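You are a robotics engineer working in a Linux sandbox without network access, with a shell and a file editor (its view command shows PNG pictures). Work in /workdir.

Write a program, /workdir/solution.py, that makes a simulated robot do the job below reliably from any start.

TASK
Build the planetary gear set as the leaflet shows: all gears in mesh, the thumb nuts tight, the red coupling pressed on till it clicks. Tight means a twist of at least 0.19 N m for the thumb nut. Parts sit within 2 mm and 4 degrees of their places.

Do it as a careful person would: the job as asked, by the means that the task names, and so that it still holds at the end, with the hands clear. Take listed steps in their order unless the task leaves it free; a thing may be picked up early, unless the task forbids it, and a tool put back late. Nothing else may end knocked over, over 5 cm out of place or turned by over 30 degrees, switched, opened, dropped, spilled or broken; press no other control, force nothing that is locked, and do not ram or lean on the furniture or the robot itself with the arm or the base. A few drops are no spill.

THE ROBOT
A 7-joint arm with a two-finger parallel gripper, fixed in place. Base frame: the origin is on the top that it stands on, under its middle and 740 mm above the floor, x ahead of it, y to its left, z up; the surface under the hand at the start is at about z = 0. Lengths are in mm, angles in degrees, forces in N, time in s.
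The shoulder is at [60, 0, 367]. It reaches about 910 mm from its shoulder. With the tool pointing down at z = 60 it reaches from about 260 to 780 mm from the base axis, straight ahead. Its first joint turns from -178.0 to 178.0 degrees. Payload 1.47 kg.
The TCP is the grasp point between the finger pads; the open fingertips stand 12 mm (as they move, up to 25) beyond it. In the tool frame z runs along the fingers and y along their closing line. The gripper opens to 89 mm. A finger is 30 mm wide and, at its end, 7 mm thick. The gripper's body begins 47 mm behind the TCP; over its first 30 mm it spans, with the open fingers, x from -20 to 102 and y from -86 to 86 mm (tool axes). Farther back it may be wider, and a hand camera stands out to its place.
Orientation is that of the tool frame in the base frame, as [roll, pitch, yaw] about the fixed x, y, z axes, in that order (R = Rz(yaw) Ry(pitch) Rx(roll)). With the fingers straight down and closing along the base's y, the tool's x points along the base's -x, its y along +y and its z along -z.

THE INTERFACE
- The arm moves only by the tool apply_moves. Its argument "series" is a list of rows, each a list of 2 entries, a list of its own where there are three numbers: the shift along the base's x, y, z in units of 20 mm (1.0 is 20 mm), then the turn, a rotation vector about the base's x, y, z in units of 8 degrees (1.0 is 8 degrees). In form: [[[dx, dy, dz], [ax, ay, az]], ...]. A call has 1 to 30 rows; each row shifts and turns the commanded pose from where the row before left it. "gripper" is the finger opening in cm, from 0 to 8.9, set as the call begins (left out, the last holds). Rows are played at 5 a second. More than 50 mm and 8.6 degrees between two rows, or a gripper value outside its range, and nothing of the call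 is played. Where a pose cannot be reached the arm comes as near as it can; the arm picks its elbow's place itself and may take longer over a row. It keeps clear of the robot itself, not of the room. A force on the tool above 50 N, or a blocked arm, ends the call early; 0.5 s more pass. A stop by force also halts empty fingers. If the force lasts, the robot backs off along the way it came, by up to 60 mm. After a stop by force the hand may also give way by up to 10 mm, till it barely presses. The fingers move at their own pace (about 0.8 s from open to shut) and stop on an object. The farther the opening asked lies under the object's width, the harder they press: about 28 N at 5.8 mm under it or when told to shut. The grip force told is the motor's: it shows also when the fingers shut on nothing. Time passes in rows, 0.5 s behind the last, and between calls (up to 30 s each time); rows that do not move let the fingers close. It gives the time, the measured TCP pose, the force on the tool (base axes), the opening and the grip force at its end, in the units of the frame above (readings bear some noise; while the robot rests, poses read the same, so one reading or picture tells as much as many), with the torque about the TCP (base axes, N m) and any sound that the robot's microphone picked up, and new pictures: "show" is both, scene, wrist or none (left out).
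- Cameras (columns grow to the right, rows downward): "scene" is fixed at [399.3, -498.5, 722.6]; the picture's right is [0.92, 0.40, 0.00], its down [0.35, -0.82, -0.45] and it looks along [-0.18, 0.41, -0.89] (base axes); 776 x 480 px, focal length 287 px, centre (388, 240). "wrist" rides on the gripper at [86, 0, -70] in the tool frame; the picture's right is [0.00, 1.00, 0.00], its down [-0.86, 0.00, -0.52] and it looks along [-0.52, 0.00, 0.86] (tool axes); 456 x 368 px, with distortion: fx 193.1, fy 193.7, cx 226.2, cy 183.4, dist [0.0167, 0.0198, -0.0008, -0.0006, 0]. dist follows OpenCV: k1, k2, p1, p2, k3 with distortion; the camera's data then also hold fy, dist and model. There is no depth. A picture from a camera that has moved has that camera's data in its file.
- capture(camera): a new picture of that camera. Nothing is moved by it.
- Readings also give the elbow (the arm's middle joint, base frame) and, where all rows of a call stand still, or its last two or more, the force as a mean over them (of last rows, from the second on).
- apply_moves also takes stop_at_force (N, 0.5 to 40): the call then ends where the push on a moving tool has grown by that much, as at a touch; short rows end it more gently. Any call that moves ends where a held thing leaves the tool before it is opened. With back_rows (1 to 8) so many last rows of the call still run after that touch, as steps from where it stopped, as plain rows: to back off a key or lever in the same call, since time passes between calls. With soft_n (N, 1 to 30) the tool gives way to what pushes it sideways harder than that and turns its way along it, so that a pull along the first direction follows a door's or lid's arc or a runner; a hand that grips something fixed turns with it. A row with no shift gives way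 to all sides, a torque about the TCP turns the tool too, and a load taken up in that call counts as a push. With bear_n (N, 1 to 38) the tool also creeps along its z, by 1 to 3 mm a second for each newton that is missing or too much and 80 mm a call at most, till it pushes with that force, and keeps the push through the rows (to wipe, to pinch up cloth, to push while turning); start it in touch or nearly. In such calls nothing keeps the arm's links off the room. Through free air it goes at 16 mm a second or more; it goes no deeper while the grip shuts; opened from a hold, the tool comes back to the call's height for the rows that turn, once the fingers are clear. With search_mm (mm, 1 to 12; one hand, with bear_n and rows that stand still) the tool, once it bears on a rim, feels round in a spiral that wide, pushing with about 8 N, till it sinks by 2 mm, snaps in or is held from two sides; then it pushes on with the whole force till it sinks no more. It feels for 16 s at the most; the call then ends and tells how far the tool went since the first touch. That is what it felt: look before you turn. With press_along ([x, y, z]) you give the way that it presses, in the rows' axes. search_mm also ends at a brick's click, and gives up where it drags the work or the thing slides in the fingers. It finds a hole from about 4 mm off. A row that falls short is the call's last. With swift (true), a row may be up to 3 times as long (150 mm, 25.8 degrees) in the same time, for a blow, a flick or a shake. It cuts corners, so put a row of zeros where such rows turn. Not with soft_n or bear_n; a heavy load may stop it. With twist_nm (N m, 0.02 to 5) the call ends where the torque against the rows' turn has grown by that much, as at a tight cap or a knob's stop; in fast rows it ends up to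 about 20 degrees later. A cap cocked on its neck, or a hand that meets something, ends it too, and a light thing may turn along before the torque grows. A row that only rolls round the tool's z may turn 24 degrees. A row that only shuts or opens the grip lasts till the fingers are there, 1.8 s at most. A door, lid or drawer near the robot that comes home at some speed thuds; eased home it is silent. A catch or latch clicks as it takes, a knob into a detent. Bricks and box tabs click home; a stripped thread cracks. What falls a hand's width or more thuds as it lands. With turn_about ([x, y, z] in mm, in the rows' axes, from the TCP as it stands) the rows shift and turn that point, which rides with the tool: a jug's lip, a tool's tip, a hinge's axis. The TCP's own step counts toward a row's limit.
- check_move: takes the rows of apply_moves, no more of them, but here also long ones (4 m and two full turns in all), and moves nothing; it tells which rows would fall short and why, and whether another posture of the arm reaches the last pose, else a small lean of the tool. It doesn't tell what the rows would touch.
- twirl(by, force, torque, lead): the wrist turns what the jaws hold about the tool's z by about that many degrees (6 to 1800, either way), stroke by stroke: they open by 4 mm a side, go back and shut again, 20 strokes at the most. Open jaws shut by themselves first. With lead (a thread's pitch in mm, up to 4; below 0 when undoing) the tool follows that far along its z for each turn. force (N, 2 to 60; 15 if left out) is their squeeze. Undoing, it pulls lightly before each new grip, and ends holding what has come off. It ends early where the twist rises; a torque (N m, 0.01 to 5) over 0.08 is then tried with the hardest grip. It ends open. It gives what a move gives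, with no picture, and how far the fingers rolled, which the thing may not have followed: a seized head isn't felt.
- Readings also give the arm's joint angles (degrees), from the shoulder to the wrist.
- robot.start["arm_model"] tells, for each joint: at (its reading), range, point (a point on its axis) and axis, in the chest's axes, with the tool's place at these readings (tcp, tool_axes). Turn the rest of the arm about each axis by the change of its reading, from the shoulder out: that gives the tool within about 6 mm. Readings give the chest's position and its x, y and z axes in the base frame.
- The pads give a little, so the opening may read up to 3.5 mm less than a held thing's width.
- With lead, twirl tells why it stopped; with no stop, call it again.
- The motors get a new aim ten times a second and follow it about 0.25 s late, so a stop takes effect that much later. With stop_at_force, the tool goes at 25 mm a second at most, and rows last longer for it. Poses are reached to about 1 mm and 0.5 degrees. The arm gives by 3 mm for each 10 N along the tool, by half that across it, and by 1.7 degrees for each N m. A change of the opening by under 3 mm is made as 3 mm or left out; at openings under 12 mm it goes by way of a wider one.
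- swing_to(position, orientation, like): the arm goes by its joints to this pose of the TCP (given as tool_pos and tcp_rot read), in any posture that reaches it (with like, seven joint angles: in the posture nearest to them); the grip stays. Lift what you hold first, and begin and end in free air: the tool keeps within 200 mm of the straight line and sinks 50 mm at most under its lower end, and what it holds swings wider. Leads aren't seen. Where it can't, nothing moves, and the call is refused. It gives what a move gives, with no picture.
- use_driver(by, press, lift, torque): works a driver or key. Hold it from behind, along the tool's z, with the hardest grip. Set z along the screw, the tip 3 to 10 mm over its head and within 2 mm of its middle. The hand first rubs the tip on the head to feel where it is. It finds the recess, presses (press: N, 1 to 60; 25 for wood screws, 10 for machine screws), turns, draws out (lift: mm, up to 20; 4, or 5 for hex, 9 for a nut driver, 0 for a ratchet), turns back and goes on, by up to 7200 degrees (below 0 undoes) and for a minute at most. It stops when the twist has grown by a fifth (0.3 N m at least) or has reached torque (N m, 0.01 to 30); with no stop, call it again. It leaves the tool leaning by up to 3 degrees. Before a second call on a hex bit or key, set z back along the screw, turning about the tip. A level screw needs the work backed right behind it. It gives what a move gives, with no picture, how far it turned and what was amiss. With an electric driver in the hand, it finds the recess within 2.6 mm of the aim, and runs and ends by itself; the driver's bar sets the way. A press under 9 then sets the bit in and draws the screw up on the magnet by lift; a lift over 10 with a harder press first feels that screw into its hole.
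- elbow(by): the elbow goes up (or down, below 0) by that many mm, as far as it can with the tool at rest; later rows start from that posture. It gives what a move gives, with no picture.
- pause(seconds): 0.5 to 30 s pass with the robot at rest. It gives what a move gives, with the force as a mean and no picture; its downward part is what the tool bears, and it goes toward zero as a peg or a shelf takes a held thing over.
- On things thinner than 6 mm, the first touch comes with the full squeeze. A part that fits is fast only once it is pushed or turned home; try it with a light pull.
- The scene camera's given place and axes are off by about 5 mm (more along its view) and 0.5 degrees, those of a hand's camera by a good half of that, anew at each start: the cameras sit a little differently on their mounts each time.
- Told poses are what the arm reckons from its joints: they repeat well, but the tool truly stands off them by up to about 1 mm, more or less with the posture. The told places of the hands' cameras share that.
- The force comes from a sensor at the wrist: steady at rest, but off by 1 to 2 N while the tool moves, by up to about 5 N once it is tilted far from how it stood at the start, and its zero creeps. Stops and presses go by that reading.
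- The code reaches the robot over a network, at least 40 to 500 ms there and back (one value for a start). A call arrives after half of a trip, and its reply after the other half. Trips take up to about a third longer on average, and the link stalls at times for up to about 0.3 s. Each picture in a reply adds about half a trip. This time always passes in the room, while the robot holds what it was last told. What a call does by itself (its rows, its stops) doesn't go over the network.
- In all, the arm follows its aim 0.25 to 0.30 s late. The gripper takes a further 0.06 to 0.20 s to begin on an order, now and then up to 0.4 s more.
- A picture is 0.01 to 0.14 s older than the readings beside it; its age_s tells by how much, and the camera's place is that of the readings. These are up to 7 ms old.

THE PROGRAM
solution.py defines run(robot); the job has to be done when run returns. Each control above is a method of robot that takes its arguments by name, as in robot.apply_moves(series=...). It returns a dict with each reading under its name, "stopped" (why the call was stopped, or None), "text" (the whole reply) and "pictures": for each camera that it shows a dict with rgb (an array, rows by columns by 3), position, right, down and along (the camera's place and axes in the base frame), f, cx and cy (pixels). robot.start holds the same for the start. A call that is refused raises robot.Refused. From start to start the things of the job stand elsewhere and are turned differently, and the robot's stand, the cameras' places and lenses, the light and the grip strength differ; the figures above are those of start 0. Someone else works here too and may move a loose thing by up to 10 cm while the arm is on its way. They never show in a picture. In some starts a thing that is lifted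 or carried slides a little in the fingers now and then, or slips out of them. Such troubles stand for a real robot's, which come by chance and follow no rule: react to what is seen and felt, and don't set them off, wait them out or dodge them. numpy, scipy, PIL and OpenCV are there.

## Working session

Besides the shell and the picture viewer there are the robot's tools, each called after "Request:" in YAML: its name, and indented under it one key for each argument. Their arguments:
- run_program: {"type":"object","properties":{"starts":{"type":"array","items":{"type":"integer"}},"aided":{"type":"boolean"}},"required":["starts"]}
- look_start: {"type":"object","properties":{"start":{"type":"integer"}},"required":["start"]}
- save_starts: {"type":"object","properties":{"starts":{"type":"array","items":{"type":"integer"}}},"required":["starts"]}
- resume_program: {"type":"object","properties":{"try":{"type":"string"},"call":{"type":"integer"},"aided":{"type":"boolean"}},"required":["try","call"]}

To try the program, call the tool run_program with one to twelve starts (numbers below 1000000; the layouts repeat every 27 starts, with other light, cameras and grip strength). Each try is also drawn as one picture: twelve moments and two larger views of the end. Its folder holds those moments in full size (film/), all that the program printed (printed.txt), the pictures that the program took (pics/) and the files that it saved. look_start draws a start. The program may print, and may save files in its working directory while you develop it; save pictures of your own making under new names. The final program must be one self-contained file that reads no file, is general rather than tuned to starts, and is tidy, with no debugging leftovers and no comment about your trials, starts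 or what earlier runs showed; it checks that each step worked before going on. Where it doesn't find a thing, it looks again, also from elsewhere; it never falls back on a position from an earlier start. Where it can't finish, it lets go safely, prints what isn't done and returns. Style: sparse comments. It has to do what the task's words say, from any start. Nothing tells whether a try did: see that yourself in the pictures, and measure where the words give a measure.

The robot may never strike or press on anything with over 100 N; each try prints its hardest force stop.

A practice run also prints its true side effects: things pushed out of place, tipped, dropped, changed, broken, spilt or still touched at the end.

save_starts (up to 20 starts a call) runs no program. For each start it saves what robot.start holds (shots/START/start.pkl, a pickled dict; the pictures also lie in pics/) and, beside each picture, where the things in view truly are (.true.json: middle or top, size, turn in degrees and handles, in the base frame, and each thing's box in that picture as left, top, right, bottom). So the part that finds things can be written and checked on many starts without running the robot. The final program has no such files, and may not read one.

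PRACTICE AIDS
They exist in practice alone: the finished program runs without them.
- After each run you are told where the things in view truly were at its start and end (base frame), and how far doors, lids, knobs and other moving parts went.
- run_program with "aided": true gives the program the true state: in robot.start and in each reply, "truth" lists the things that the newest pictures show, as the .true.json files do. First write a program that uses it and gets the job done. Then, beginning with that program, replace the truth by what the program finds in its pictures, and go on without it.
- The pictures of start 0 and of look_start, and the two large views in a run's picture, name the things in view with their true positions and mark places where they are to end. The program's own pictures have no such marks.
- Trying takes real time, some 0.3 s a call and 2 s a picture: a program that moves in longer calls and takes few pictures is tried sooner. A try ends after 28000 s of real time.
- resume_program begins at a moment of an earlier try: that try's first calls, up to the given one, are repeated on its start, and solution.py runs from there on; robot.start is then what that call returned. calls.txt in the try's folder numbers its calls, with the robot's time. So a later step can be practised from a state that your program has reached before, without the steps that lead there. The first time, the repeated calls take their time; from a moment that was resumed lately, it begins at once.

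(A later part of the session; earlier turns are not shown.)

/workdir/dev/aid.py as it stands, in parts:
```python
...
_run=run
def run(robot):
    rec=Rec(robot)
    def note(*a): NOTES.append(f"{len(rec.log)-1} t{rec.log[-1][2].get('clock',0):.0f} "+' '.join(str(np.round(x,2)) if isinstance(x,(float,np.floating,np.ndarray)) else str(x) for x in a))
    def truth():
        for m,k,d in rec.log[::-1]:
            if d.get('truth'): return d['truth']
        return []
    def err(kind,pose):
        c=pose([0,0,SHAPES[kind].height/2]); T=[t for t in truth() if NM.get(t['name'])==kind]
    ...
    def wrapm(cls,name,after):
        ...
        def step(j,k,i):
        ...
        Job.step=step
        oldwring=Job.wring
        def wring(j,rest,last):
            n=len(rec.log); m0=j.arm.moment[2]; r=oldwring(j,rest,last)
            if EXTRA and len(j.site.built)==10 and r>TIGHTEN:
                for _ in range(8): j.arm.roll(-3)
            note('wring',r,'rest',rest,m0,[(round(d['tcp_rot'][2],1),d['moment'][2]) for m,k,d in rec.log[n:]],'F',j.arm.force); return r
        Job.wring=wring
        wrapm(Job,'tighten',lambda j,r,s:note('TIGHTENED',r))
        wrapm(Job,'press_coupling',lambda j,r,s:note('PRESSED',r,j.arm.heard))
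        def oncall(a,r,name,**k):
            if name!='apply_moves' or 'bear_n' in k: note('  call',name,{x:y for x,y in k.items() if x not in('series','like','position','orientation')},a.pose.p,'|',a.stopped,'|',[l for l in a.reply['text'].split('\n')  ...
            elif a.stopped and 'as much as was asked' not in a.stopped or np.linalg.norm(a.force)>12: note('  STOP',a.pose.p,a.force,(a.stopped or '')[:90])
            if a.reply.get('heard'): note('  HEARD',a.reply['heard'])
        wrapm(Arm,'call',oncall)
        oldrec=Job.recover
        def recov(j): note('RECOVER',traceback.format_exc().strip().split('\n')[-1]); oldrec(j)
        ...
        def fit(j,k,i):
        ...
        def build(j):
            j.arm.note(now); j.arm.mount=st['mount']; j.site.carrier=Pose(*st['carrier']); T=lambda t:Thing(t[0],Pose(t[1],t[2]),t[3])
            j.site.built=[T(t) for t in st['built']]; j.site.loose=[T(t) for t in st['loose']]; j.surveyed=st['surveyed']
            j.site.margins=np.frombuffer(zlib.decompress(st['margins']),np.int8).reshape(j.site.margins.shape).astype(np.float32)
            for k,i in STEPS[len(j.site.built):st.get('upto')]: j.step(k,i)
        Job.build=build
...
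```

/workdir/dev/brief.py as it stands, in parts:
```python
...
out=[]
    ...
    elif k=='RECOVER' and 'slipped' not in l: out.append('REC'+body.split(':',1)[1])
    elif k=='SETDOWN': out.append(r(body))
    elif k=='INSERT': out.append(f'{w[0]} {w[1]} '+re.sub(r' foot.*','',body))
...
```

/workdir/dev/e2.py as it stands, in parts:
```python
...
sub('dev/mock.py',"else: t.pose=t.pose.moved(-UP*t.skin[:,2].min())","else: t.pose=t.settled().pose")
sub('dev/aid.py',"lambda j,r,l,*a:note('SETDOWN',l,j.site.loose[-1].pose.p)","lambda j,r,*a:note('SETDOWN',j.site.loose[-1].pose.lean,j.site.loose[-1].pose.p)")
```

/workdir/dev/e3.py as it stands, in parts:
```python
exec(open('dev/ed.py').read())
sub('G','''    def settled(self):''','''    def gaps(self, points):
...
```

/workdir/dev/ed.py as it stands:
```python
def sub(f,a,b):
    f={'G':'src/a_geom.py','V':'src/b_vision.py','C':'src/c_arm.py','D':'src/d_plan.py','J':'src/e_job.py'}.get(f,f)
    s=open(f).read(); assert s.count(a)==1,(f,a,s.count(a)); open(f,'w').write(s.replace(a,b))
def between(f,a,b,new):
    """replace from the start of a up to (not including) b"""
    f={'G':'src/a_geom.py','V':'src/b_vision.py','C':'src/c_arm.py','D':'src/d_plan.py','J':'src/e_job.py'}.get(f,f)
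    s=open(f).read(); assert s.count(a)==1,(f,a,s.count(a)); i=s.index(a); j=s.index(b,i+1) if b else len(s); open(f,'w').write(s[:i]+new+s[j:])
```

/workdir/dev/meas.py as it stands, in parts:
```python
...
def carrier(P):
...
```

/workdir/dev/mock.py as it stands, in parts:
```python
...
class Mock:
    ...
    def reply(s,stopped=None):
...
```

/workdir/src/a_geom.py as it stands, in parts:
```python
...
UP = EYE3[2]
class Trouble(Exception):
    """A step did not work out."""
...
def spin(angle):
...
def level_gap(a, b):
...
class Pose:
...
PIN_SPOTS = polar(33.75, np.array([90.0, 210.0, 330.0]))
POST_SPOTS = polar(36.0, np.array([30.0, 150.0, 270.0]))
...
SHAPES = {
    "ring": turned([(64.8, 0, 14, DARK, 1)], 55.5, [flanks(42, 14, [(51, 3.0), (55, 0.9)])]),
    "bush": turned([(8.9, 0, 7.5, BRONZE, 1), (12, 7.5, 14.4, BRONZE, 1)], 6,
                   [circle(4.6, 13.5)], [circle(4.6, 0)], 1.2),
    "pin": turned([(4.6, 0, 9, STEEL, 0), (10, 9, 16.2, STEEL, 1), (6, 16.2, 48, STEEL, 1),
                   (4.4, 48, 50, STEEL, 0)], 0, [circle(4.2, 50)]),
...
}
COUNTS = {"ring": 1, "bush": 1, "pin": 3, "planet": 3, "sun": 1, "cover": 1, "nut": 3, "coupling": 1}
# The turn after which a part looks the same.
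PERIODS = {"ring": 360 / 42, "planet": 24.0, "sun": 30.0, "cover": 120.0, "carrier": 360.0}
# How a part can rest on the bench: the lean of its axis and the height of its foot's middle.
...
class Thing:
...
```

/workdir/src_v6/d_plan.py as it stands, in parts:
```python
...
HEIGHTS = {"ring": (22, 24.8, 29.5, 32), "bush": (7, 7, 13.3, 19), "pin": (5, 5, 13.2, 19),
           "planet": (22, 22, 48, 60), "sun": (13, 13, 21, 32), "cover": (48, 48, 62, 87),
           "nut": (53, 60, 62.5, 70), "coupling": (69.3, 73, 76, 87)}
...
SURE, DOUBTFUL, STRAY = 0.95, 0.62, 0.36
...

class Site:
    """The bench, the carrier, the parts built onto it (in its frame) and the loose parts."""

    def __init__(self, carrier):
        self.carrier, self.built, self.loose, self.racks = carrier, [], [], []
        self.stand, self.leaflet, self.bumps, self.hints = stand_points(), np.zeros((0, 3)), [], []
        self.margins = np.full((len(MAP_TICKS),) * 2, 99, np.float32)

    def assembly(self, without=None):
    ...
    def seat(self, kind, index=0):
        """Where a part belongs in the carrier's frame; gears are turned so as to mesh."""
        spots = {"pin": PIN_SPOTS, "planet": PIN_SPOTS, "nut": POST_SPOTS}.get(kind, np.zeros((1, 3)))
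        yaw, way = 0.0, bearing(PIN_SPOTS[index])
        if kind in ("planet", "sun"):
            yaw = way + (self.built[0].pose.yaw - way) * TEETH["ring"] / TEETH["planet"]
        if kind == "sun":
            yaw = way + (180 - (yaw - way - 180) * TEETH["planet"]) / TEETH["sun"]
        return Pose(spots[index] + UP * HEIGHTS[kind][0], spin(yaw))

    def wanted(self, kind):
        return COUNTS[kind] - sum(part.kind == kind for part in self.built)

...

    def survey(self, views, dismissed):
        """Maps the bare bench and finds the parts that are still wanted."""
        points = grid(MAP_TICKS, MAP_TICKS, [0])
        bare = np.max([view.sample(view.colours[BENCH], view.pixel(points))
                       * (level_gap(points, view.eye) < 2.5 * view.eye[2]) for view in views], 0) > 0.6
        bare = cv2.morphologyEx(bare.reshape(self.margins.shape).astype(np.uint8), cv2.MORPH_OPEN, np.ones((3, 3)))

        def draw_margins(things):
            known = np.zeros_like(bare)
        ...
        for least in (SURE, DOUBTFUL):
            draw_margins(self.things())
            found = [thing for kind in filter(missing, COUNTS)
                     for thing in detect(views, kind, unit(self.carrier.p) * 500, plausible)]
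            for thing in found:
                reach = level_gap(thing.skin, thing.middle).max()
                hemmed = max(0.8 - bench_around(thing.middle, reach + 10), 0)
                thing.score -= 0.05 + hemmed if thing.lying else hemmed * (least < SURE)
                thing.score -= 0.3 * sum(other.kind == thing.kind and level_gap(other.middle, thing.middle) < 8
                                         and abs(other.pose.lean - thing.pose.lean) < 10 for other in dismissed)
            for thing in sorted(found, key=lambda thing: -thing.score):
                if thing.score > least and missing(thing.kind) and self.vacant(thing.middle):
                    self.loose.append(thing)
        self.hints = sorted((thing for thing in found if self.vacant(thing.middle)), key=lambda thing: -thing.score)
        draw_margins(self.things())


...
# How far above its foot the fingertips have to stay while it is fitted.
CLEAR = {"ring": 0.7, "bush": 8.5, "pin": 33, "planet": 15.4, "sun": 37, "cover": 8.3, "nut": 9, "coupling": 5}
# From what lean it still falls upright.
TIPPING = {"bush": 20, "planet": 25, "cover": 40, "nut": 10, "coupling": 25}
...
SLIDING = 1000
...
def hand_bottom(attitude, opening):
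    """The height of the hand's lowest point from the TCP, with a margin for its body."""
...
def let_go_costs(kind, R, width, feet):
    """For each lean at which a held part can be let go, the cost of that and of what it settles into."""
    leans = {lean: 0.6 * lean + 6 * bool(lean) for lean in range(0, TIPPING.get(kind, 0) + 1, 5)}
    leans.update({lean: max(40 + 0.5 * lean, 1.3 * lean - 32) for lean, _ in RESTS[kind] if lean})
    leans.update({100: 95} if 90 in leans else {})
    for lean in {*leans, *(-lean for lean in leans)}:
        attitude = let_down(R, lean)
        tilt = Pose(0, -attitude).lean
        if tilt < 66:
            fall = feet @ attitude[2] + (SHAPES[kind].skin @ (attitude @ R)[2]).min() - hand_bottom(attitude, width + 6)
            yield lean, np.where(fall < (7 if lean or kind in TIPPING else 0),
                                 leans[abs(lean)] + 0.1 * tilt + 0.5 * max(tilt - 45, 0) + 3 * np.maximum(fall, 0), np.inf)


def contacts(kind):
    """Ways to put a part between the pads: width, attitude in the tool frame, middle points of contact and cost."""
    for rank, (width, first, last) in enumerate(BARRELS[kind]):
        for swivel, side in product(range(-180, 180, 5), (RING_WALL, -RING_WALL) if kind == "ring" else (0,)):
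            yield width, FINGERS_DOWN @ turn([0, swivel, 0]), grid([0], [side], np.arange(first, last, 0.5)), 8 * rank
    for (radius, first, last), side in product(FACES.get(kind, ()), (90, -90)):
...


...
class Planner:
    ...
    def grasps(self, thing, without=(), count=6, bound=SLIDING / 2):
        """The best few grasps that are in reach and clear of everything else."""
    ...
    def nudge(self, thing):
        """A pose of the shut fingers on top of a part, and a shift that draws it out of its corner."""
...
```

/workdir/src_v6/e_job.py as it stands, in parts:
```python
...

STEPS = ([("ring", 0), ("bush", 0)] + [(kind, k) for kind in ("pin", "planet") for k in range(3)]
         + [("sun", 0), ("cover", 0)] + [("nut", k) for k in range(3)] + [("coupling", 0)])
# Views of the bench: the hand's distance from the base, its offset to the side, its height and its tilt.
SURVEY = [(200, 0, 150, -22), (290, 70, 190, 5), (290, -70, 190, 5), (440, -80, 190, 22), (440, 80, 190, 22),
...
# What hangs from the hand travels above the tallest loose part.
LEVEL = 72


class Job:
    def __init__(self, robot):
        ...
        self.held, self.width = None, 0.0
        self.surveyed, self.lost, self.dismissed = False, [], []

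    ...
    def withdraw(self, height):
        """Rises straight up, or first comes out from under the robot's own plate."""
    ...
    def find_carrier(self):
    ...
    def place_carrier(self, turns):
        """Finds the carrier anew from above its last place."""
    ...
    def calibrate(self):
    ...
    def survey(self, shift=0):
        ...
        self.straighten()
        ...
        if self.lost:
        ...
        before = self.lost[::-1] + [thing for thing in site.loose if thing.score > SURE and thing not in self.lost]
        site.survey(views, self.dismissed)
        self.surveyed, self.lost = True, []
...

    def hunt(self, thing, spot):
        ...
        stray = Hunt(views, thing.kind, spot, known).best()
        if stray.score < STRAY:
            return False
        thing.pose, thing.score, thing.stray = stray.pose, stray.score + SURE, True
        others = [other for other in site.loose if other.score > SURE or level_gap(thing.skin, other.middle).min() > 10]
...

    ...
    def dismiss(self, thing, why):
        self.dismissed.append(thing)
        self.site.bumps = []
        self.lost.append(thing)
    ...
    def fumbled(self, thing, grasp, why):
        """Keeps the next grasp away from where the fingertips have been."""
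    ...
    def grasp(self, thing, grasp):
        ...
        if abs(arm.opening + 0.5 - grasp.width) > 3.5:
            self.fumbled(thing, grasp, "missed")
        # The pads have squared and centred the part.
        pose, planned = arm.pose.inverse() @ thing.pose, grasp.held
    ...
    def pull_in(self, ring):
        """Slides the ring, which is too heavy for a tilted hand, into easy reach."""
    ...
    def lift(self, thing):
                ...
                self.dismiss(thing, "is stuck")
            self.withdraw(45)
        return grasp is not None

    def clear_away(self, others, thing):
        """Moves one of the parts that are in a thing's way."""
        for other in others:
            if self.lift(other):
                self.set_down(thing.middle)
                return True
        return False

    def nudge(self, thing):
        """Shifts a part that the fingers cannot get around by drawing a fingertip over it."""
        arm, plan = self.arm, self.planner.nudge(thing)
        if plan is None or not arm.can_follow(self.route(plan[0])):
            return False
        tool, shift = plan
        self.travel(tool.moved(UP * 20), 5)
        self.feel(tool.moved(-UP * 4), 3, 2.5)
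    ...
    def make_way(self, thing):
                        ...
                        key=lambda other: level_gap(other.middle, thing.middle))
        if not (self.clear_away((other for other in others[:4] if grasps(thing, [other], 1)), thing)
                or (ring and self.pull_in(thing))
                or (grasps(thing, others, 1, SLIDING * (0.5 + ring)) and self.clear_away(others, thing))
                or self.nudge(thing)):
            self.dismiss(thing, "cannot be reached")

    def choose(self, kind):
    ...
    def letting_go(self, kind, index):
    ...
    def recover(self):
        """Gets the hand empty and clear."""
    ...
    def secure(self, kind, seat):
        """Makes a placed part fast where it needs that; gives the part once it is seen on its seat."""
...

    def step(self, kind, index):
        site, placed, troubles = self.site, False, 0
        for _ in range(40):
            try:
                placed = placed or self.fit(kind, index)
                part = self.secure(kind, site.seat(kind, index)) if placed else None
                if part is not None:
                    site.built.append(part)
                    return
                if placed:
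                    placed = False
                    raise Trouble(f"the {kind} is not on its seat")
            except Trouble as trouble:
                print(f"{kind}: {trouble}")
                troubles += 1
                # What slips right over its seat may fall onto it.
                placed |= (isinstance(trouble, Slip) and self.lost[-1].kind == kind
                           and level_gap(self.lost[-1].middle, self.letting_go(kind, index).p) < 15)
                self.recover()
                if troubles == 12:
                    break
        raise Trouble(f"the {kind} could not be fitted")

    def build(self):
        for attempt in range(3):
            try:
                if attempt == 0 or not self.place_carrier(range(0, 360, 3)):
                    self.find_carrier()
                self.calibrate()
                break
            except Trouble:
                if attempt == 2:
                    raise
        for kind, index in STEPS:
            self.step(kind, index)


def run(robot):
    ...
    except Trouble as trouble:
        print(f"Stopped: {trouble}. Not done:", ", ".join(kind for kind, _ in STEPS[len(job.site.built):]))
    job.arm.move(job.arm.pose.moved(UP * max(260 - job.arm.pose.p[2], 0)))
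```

```bash
cd /workdir && cat > /tmp/e4.py <<'EOF'
exec(open('dev/ed.py').read())
sub('D','"cover": 8.3,','"cover": 9.6,')
between('D','''            fall = feet @ attitude[2]''','''def contacts(kind):''','''            fall = feet @ attitude[2] + (SHAPES[kind].skin @ (attitude @ R)[2]).min() - hand_bottom(attitude, width + 6)
            most, spare = (7, 0) if lean or kind in TIPPING else (0, 0.15 * tilt)
            costs = leans[abs(lean)] + 0.1 * tilt + 0.5 * max(tilt - 45, 0) + 3 * np.maximum(fall + spare, 0)
            yield lean, np.where(fall < most, costs, np.inf)


''')
sub('D','''        self.carrier, self.built, self.loose, self.racks = carrier, [], [], []
''','''        self.carrier, self.built, self.loose, self.racks, self.dismissed = carrier, [], [], [], []
''')
sub('D','''    def wanted(self, kind):''','''    def open_steps(self):
        fitted = lambda kind, index: any(part.kind == kind and level_gap(part.pose.p, seat_spot(kind, index)) < 1
                                         for part in self.built)
        return [step for step in STEPS if not fitted(*step)]

    def doubts(self, thing):
        """How often a part was expected like this and was not there."""
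        return sum(other.kind == thing.kind and level_gap(other.middle, thing.middle) < 8
                   and abs(other.pose.lean - thing.pose.lean) < 20 for other in self.dismissed)

    def wanted(self, kind):''')
sub('D','''        spots = {"pin": PIN_SPOTS, "planet": PIN_SPOTS, "nut": POST_SPOTS}.get(kind, np.zeros((1, 3)))
''','')
sub('D','return Pose(spots[index] + UP * HEIGHTS[kind][0], spin(yaw))','return Pose(seat_spot(kind, index), spin(yaw))')
sub('D','''class Site:''','''def seat_spot(kind, index):
    spots = {"pin": PIN_SPOTS, "planet": PIN_SPOTS, "nut": POST_SPOTS}.get(kind, np.zeros((1, 3)))
    return spots[index] + UP * HEIGHTS[kind][0]


class Site:''')
sub('J','''STEPS = ([("ring", 0), ("bush", 0)] + [(kind, k) for kind in ("pin", "planet") for k in range(3)]
         + [("sun", 0), ("cover", 0)] + [("nut", k) for k in range(3)] + [("coupling", 0)])
''','')
sub('G','''COUNTS = {"ring": 1, "bush": 1, "pin": 3, "planet": 3, "sun": 1, "cover": 1, "nut": 3, "coupling": 1}
''','''COUNTS = {"ring": 1, "bush": 1, "pin": 3, "planet": 3, "sun": 1, "cover": 1, "nut": 3, "coupling": 1}
STEPS = [(kind, index) for kind, count in COUNTS.items() for index in range(count)]
''')
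sub('D','def survey(self, views, dismissed):','def survey(self, views):')
sub('D','''                thing.score -= 0.3 * sum(other.kind == thing.kind and level_gap(other.middle, thing.middle) < 8
                                         and abs(other.pose.lean - thing.pose.lean) < 10 for other in dismissed)
''','''                thing.score -= 0.3 * self.doubts(thing)
''')
sub('J','site.survey(views, self.dismissed)','site.survey(views)')
sub('J','self.surveyed, self.lost, self.dismissed = False, [], []','self.surveyed, self.lost = False, []')
sub('J','''        if stray.score < STRAY:
            return False
''','''        # Bare steel on its side shows faint edges; it counts where it was expected.
        expected = (thing.lying and np.linalg.norm(stray.middle - thing.middle) < 10
                    and stray.pose.axis @ thing.pose.axis > 0.94)
        if stray.score + 0.08 * (expected - site.doubts(stray)) < STRAY:
            return False
''')
sub('J','''        self.dismissed.append(thing)
''','''        self.site.dismissed.append(Thing(thing.kind, thing.pose))
''')
sub('J','''            self.fumbled(thing, grasp, "missed")
''','''            self.site.dismissed.append(Thing(thing.kind, thing.pose))
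            self.fumbled(thing, grasp, "missed")
''')
sub('J','''        self.withdraw(45)
        self.lost.append(thing)
        self.surveyed, self.site.bumps = False, []
        return True

    def make_way(self, thing):''','''        self.withdraw(45)
        return True

    def take_off(self, stray):
        """Takes the latest part that carries no other off again, to get at what has fallen among them."""
        site, built = self.site, self.site.built
        if level_gap(stray.middle, site.carrier.p) > 55 or not site.wanted("cover"):
            return False
        for k in range(len(built) - 1, 0, -1):
            if all(level_gap(later.pose.p, built[k].pose.p) > 1 for later in built[k + 1:]):
                part = Thing(built[k].kind, site.carrier @ built[k].pose, 2 * SURE, stray=True)
                site.built, site.loose = built[:k] + built[k + 1:], site.loose + [part]
                if self.clear_away([part], stray):
                    return True
                site.built, site.loose = built, site.loose[:-1]
        return False

    def make_way(self, thing):''')
sub('J','''        if not (self.clear_away((other for other in others[:4] if grasps(thing, [other], 1)), thing)
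                or (ring and self.pull_in(thing))
                or (grasps(thing, others, 1, SLIDING * (0.5 + ring)) and self.clear_away(others, thing))
                or self.nudge(thing)):
            self.dismiss(thing, "cannot be reached")
''','''        if (self.clear_away((other for other in others[:4] if grasps(thing, [other], 1)), thing)
                or (ring and self.pull_in(thing))
                or (grasps(thing, others, 1, SLIDING * (0.5 + ring)) and self.clear_away(others, thing))):
            return
        if not (self.take_off(thing) or self.nudge(thing)):
            self.dismiss(thing, "cannot be reached")
        self.lost.append(thing)
        self.surveyed, self.site.bumps = False, []
''')
between('J','    def step(self, kind, index):','def run(robot):','''    def step(self, kind, index):
        """Works at a step till it is done or an earlier one is open again."""
        site, placed, troubles = self.site, False, 0
        while site.open_steps()[:1] == [(kind, index)]:
            if troubles == 12 or self.arm.reply["clock"] > PATIENCE:
                raise Trouble(f"the {kind} could not be fitted")
            try:
                placed = placed or self.fit(kind, index)
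                part = self.secure(kind, site.seat(kind, index)) if placed else None
                if part is not None:
                    site.built.append(part)
                elif placed:
                    placed = False
                    raise Trouble(f"the {kind} is not on its seat")
            except Trouble as trouble:
                print(f"{kind}: {trouble}")
                troubles += 1
                # What slips right over its seat may fall onto it.
                placed |= (isinstance(trouble, Slip) and self.lost[-1].kind == kind
                           and level_gap(self.lost[-1].middle, self.letting_go(kind, index).p) < 15)
                self.recover()

    def build(self):
        for attempt in range(3):
            try:
                if attempt == 0 or not self.place_carrier(range(0, 360, 3)):
                    self.find_carrier()
                self.calibrate()
                break
            except Trouble:
                if attempt == 2:
                    raise
        while self.site.open_steps():
            self.step(*self.site.open_steps()[0])


''')
sub('J','for kind, _ in STEPS[len(job.site.built):]))','for kind, _ in job.site.open_steps()))')
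sub('J','''LEVEL = 72
''','''LEVEL = 72
PATIENCE = 6000
''')
sub('dev/aid.py',"            for k,i in STEPS[len(j.site.built):st.get('upto')]: j.step(k,i)","            while j.site.open_steps() and len(j.site.built)<st.get('upto',99): j.step(*j.site.open_steps()[0])")
sub('dev/aid.py',"        wrapm(Job,'tighten'","        wrapm(Job,'take_off',lambda j,r,s:note('TAKEOFF',r,[t.kind for t in j.site.built]))\n        wrapm(Job,'nudge',lambda j,r,s:note('NUDGE',r))\n        wrapm(Job,'tighten'")
sub('dev/brief.py',"    elif k=='SETDOWN'","    elif k=='NUDGE' or (k=='TAKEOFF' and w[3]=='True'): out.append(' '.join(w[2:4]))\n    elif k=='SETDOWN'")
EOF
python3 /tmp/e4.py; grep -n "dismissed" dev/*.py | cut -c1-160; sed -n '/def patch/,$p' dev/mock.py
```

```text
dev/mock.py:103:    def fsurvey(site,views,dismissed):
def patch(m):
    g=globals()
    def fsurvey(site,views,dismissed):
        pts=grid(MAP_TICKS,MAP_TICKS,[0]); mar=330-abs(np.cross(unit(m.car.p),pts)[:,2])
        if m.leaf:
            l=Pose(np.array(m.leaf['centre'])*(1,1,0),spin(m.leaf['yaw'])).inverse()(pts)
            mar=np.minimum(mar,np.hypot(np.maximum(abs(l[:,0])-210,0),np.maximum(abs(l[:,1])-96,0))-1)
            site.leaflet=m.leafpts
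        site.margins=mar.reshape(site.margins.shape).astype(np.float32)
        site.loose=[Thing(t.kind,t.pose,1.3) for t in m.things if level_gap(t.middle,m.car.p)>60]
    Site.survey=fsurvey
    g['carrier_spot']=lambda v:(0.8,m.car.p.copy())
    def pc(job,turns): job.site.carrier=m.car; return True
    Job.place_carrier=pc
    g['fit_mount']=lambda v,p:(1,np.zeros(6),m.car)
    g['edge_scores']=lambda *a:np.array([0.6])
    Job.track=lambda j,v:True; g['best_fit']=lambda v,k,s,l,f:Thing(k,Pose(s))
    def match(j,v,part):
        p=j.site.carrier(part.pose.p); return Thing(part.kind,part.pose,0.6*any(t.kind==part.kind and np.linalg.norm(t.pose.p-p)<2 for t in m.things))
    Job.match=match
    def wh(j,v): j.held=Thing(j.held.kind,m.held[1],0.6)
    Job.watch_hold=wh
    def ap(v,t,r):
        o=min((o for o in m.things if o.kind==t.kind),key=lambda o:level_gap(o.middle,t.middle)); return Thing(t.kind,o.pose,1.5)
    g['appraise']=ap
    if not hasattr(Job,'_grasp'):
        Job._grasp,Job._sd=Job.grasp,Job.set_down
    def gr(j,t,r):
        Job._grasp(j,t,r); tilt=180-r.tool.lean
        if r.cost>20 or tilt>1: m.notes.append(f'{t.kind} r{j.arm.radius(t.middle):.0f} cost {r.cost:.0f} tilt {tilt:.0f} lean {t.pose.lean:.0f}')
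    Job.grasp=gr
    def sd(j,*a): k=j.held.kind; Job._sd(j,*a); m.notes.append(f'setdown {k} {j.site.loose[-1].pose.lean:.0f}')
    Job.set_down=sd
if __name__=='__main__':
  for n in map(int,sys.argv[1:]):
    t0=time.time(); m=Mock(n); patch(m)
    print('==',n,len(m.things)); run(m)
    seen=[]; [seen.append(x) for x in m.notes if x.split(' at ')[0] not in [y.split(' at ')[0] for y in seen[-3:]]]
    print(f'   cpu {time.time()-t0:.0f} clock {m.clock:.0f} calls {m.calls} pics {m.pics}:','; '.join(seen)[:900],flush=True)
```

```bash
cd /workdir && ls && wc -l src/*.py && sed -n 90,125p dev/mock.py
```

```text
dev
pics
runs
shots
solution.py
src
src_v1
src_v2
src_v3
src_v4
src_v5
src_v6
start0
   309 src/a_geom.py
   515 src/b_vision.py
   147 src/c_arm.py
   483 src/d_plan.py
   673 src/e_job.py
  2127 total
                            if box_gap(s.held[0].pose,[(sk.min(0)*.8,sk.max(0)*(.8,.8,1))],pts)<=0: s.notes.append(f'{s.held[0].kind} hits {name} at {new.p.round()} in {[f.name for f in traceback.extract_stack()[-8:-3]]}')
        return s.reply()
    def check_move(s,series):
        assert len(series)<=30
        p=s.pose; ok=True
        for sh,ro in series:
            p=p.moved(np.array(sh)*20.,np.array(ro)*8.); ok&=0<s.kin.spare_reach(p)<508
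        return dict(text='every row is in reach' if ok else 'no')
    def swing_to(s,position,orientation,like):
        s.pose=Pose(np.array(position),Rotation.from_euler('xyz',orientation,degrees=True).as_matrix()); s.clock+=3; return s.reply()
    def twirl(s,**k): s.clock+=180; s.op=33; return s.reply('torque')
def patch(m):
    g=globals()
    def fsurvey(site,views,dismissed):
        pts=grid(MAP_TICKS,MAP_TICKS,[0]); mar=330-abs(np.cross(unit(m.car.p),pts)[:,2])
        if m.leaf:
            l=Pose(np.array(m.leaf['centre'])*(1,1,0),spin(m.leaf['yaw'])).inverse()(pts)
            mar=np.minimum(mar,np.hypot(np.maximum(abs(l[:,0])-210,0),np.maximum(abs(l[:,1])-96,0))-1)
            site.leaflet=m.leafpts
        site.margins=mar.reshape(site.margins.shape).astype(np.float32)
        site.loose=[Thing(t.kind,t.pose,1.3) for t in m.things if level_gap(t.middle,m.car.p)>60]
    Site.survey=fsurvey
    g['carrier_spot']=lambda v:(0.8,m.car.p.copy())
    def pc(job,turns): job.site.carrier=m.car; return True
    Job.place_carrier=pc
    g['fit_mount']=lambda v,p:(1,np.zeros(6),m.car)
    g['edge_scores']=lambda *a:np.array([0.6])
    Job.track=lambda j,v:True; g['best_fit']=lambda v,k,s,l,f:Thing(k,Pose(s))
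    def match(j,v,part):
        p=j.site.carrier(part.pose.p); return Thing(part.kind,part.pose,0.6*any(t.kind==part.kind and np.linalg.norm(t.pose.p-p)<2 for t in m.things))
    Job.match=match
    def wh(j,v): j.held=Thing(j.held.kind,m.held[1],0.6)
    Job.watch_hold=wh
    def ap(v,t,r):
        o=min((o for o in m.things if o.kind==t.kind),key=lambda o:level_gap(o.middle,t.middle)); return Thing(t.kind,o.pose,1.5)
    g['appraise']=ap
```

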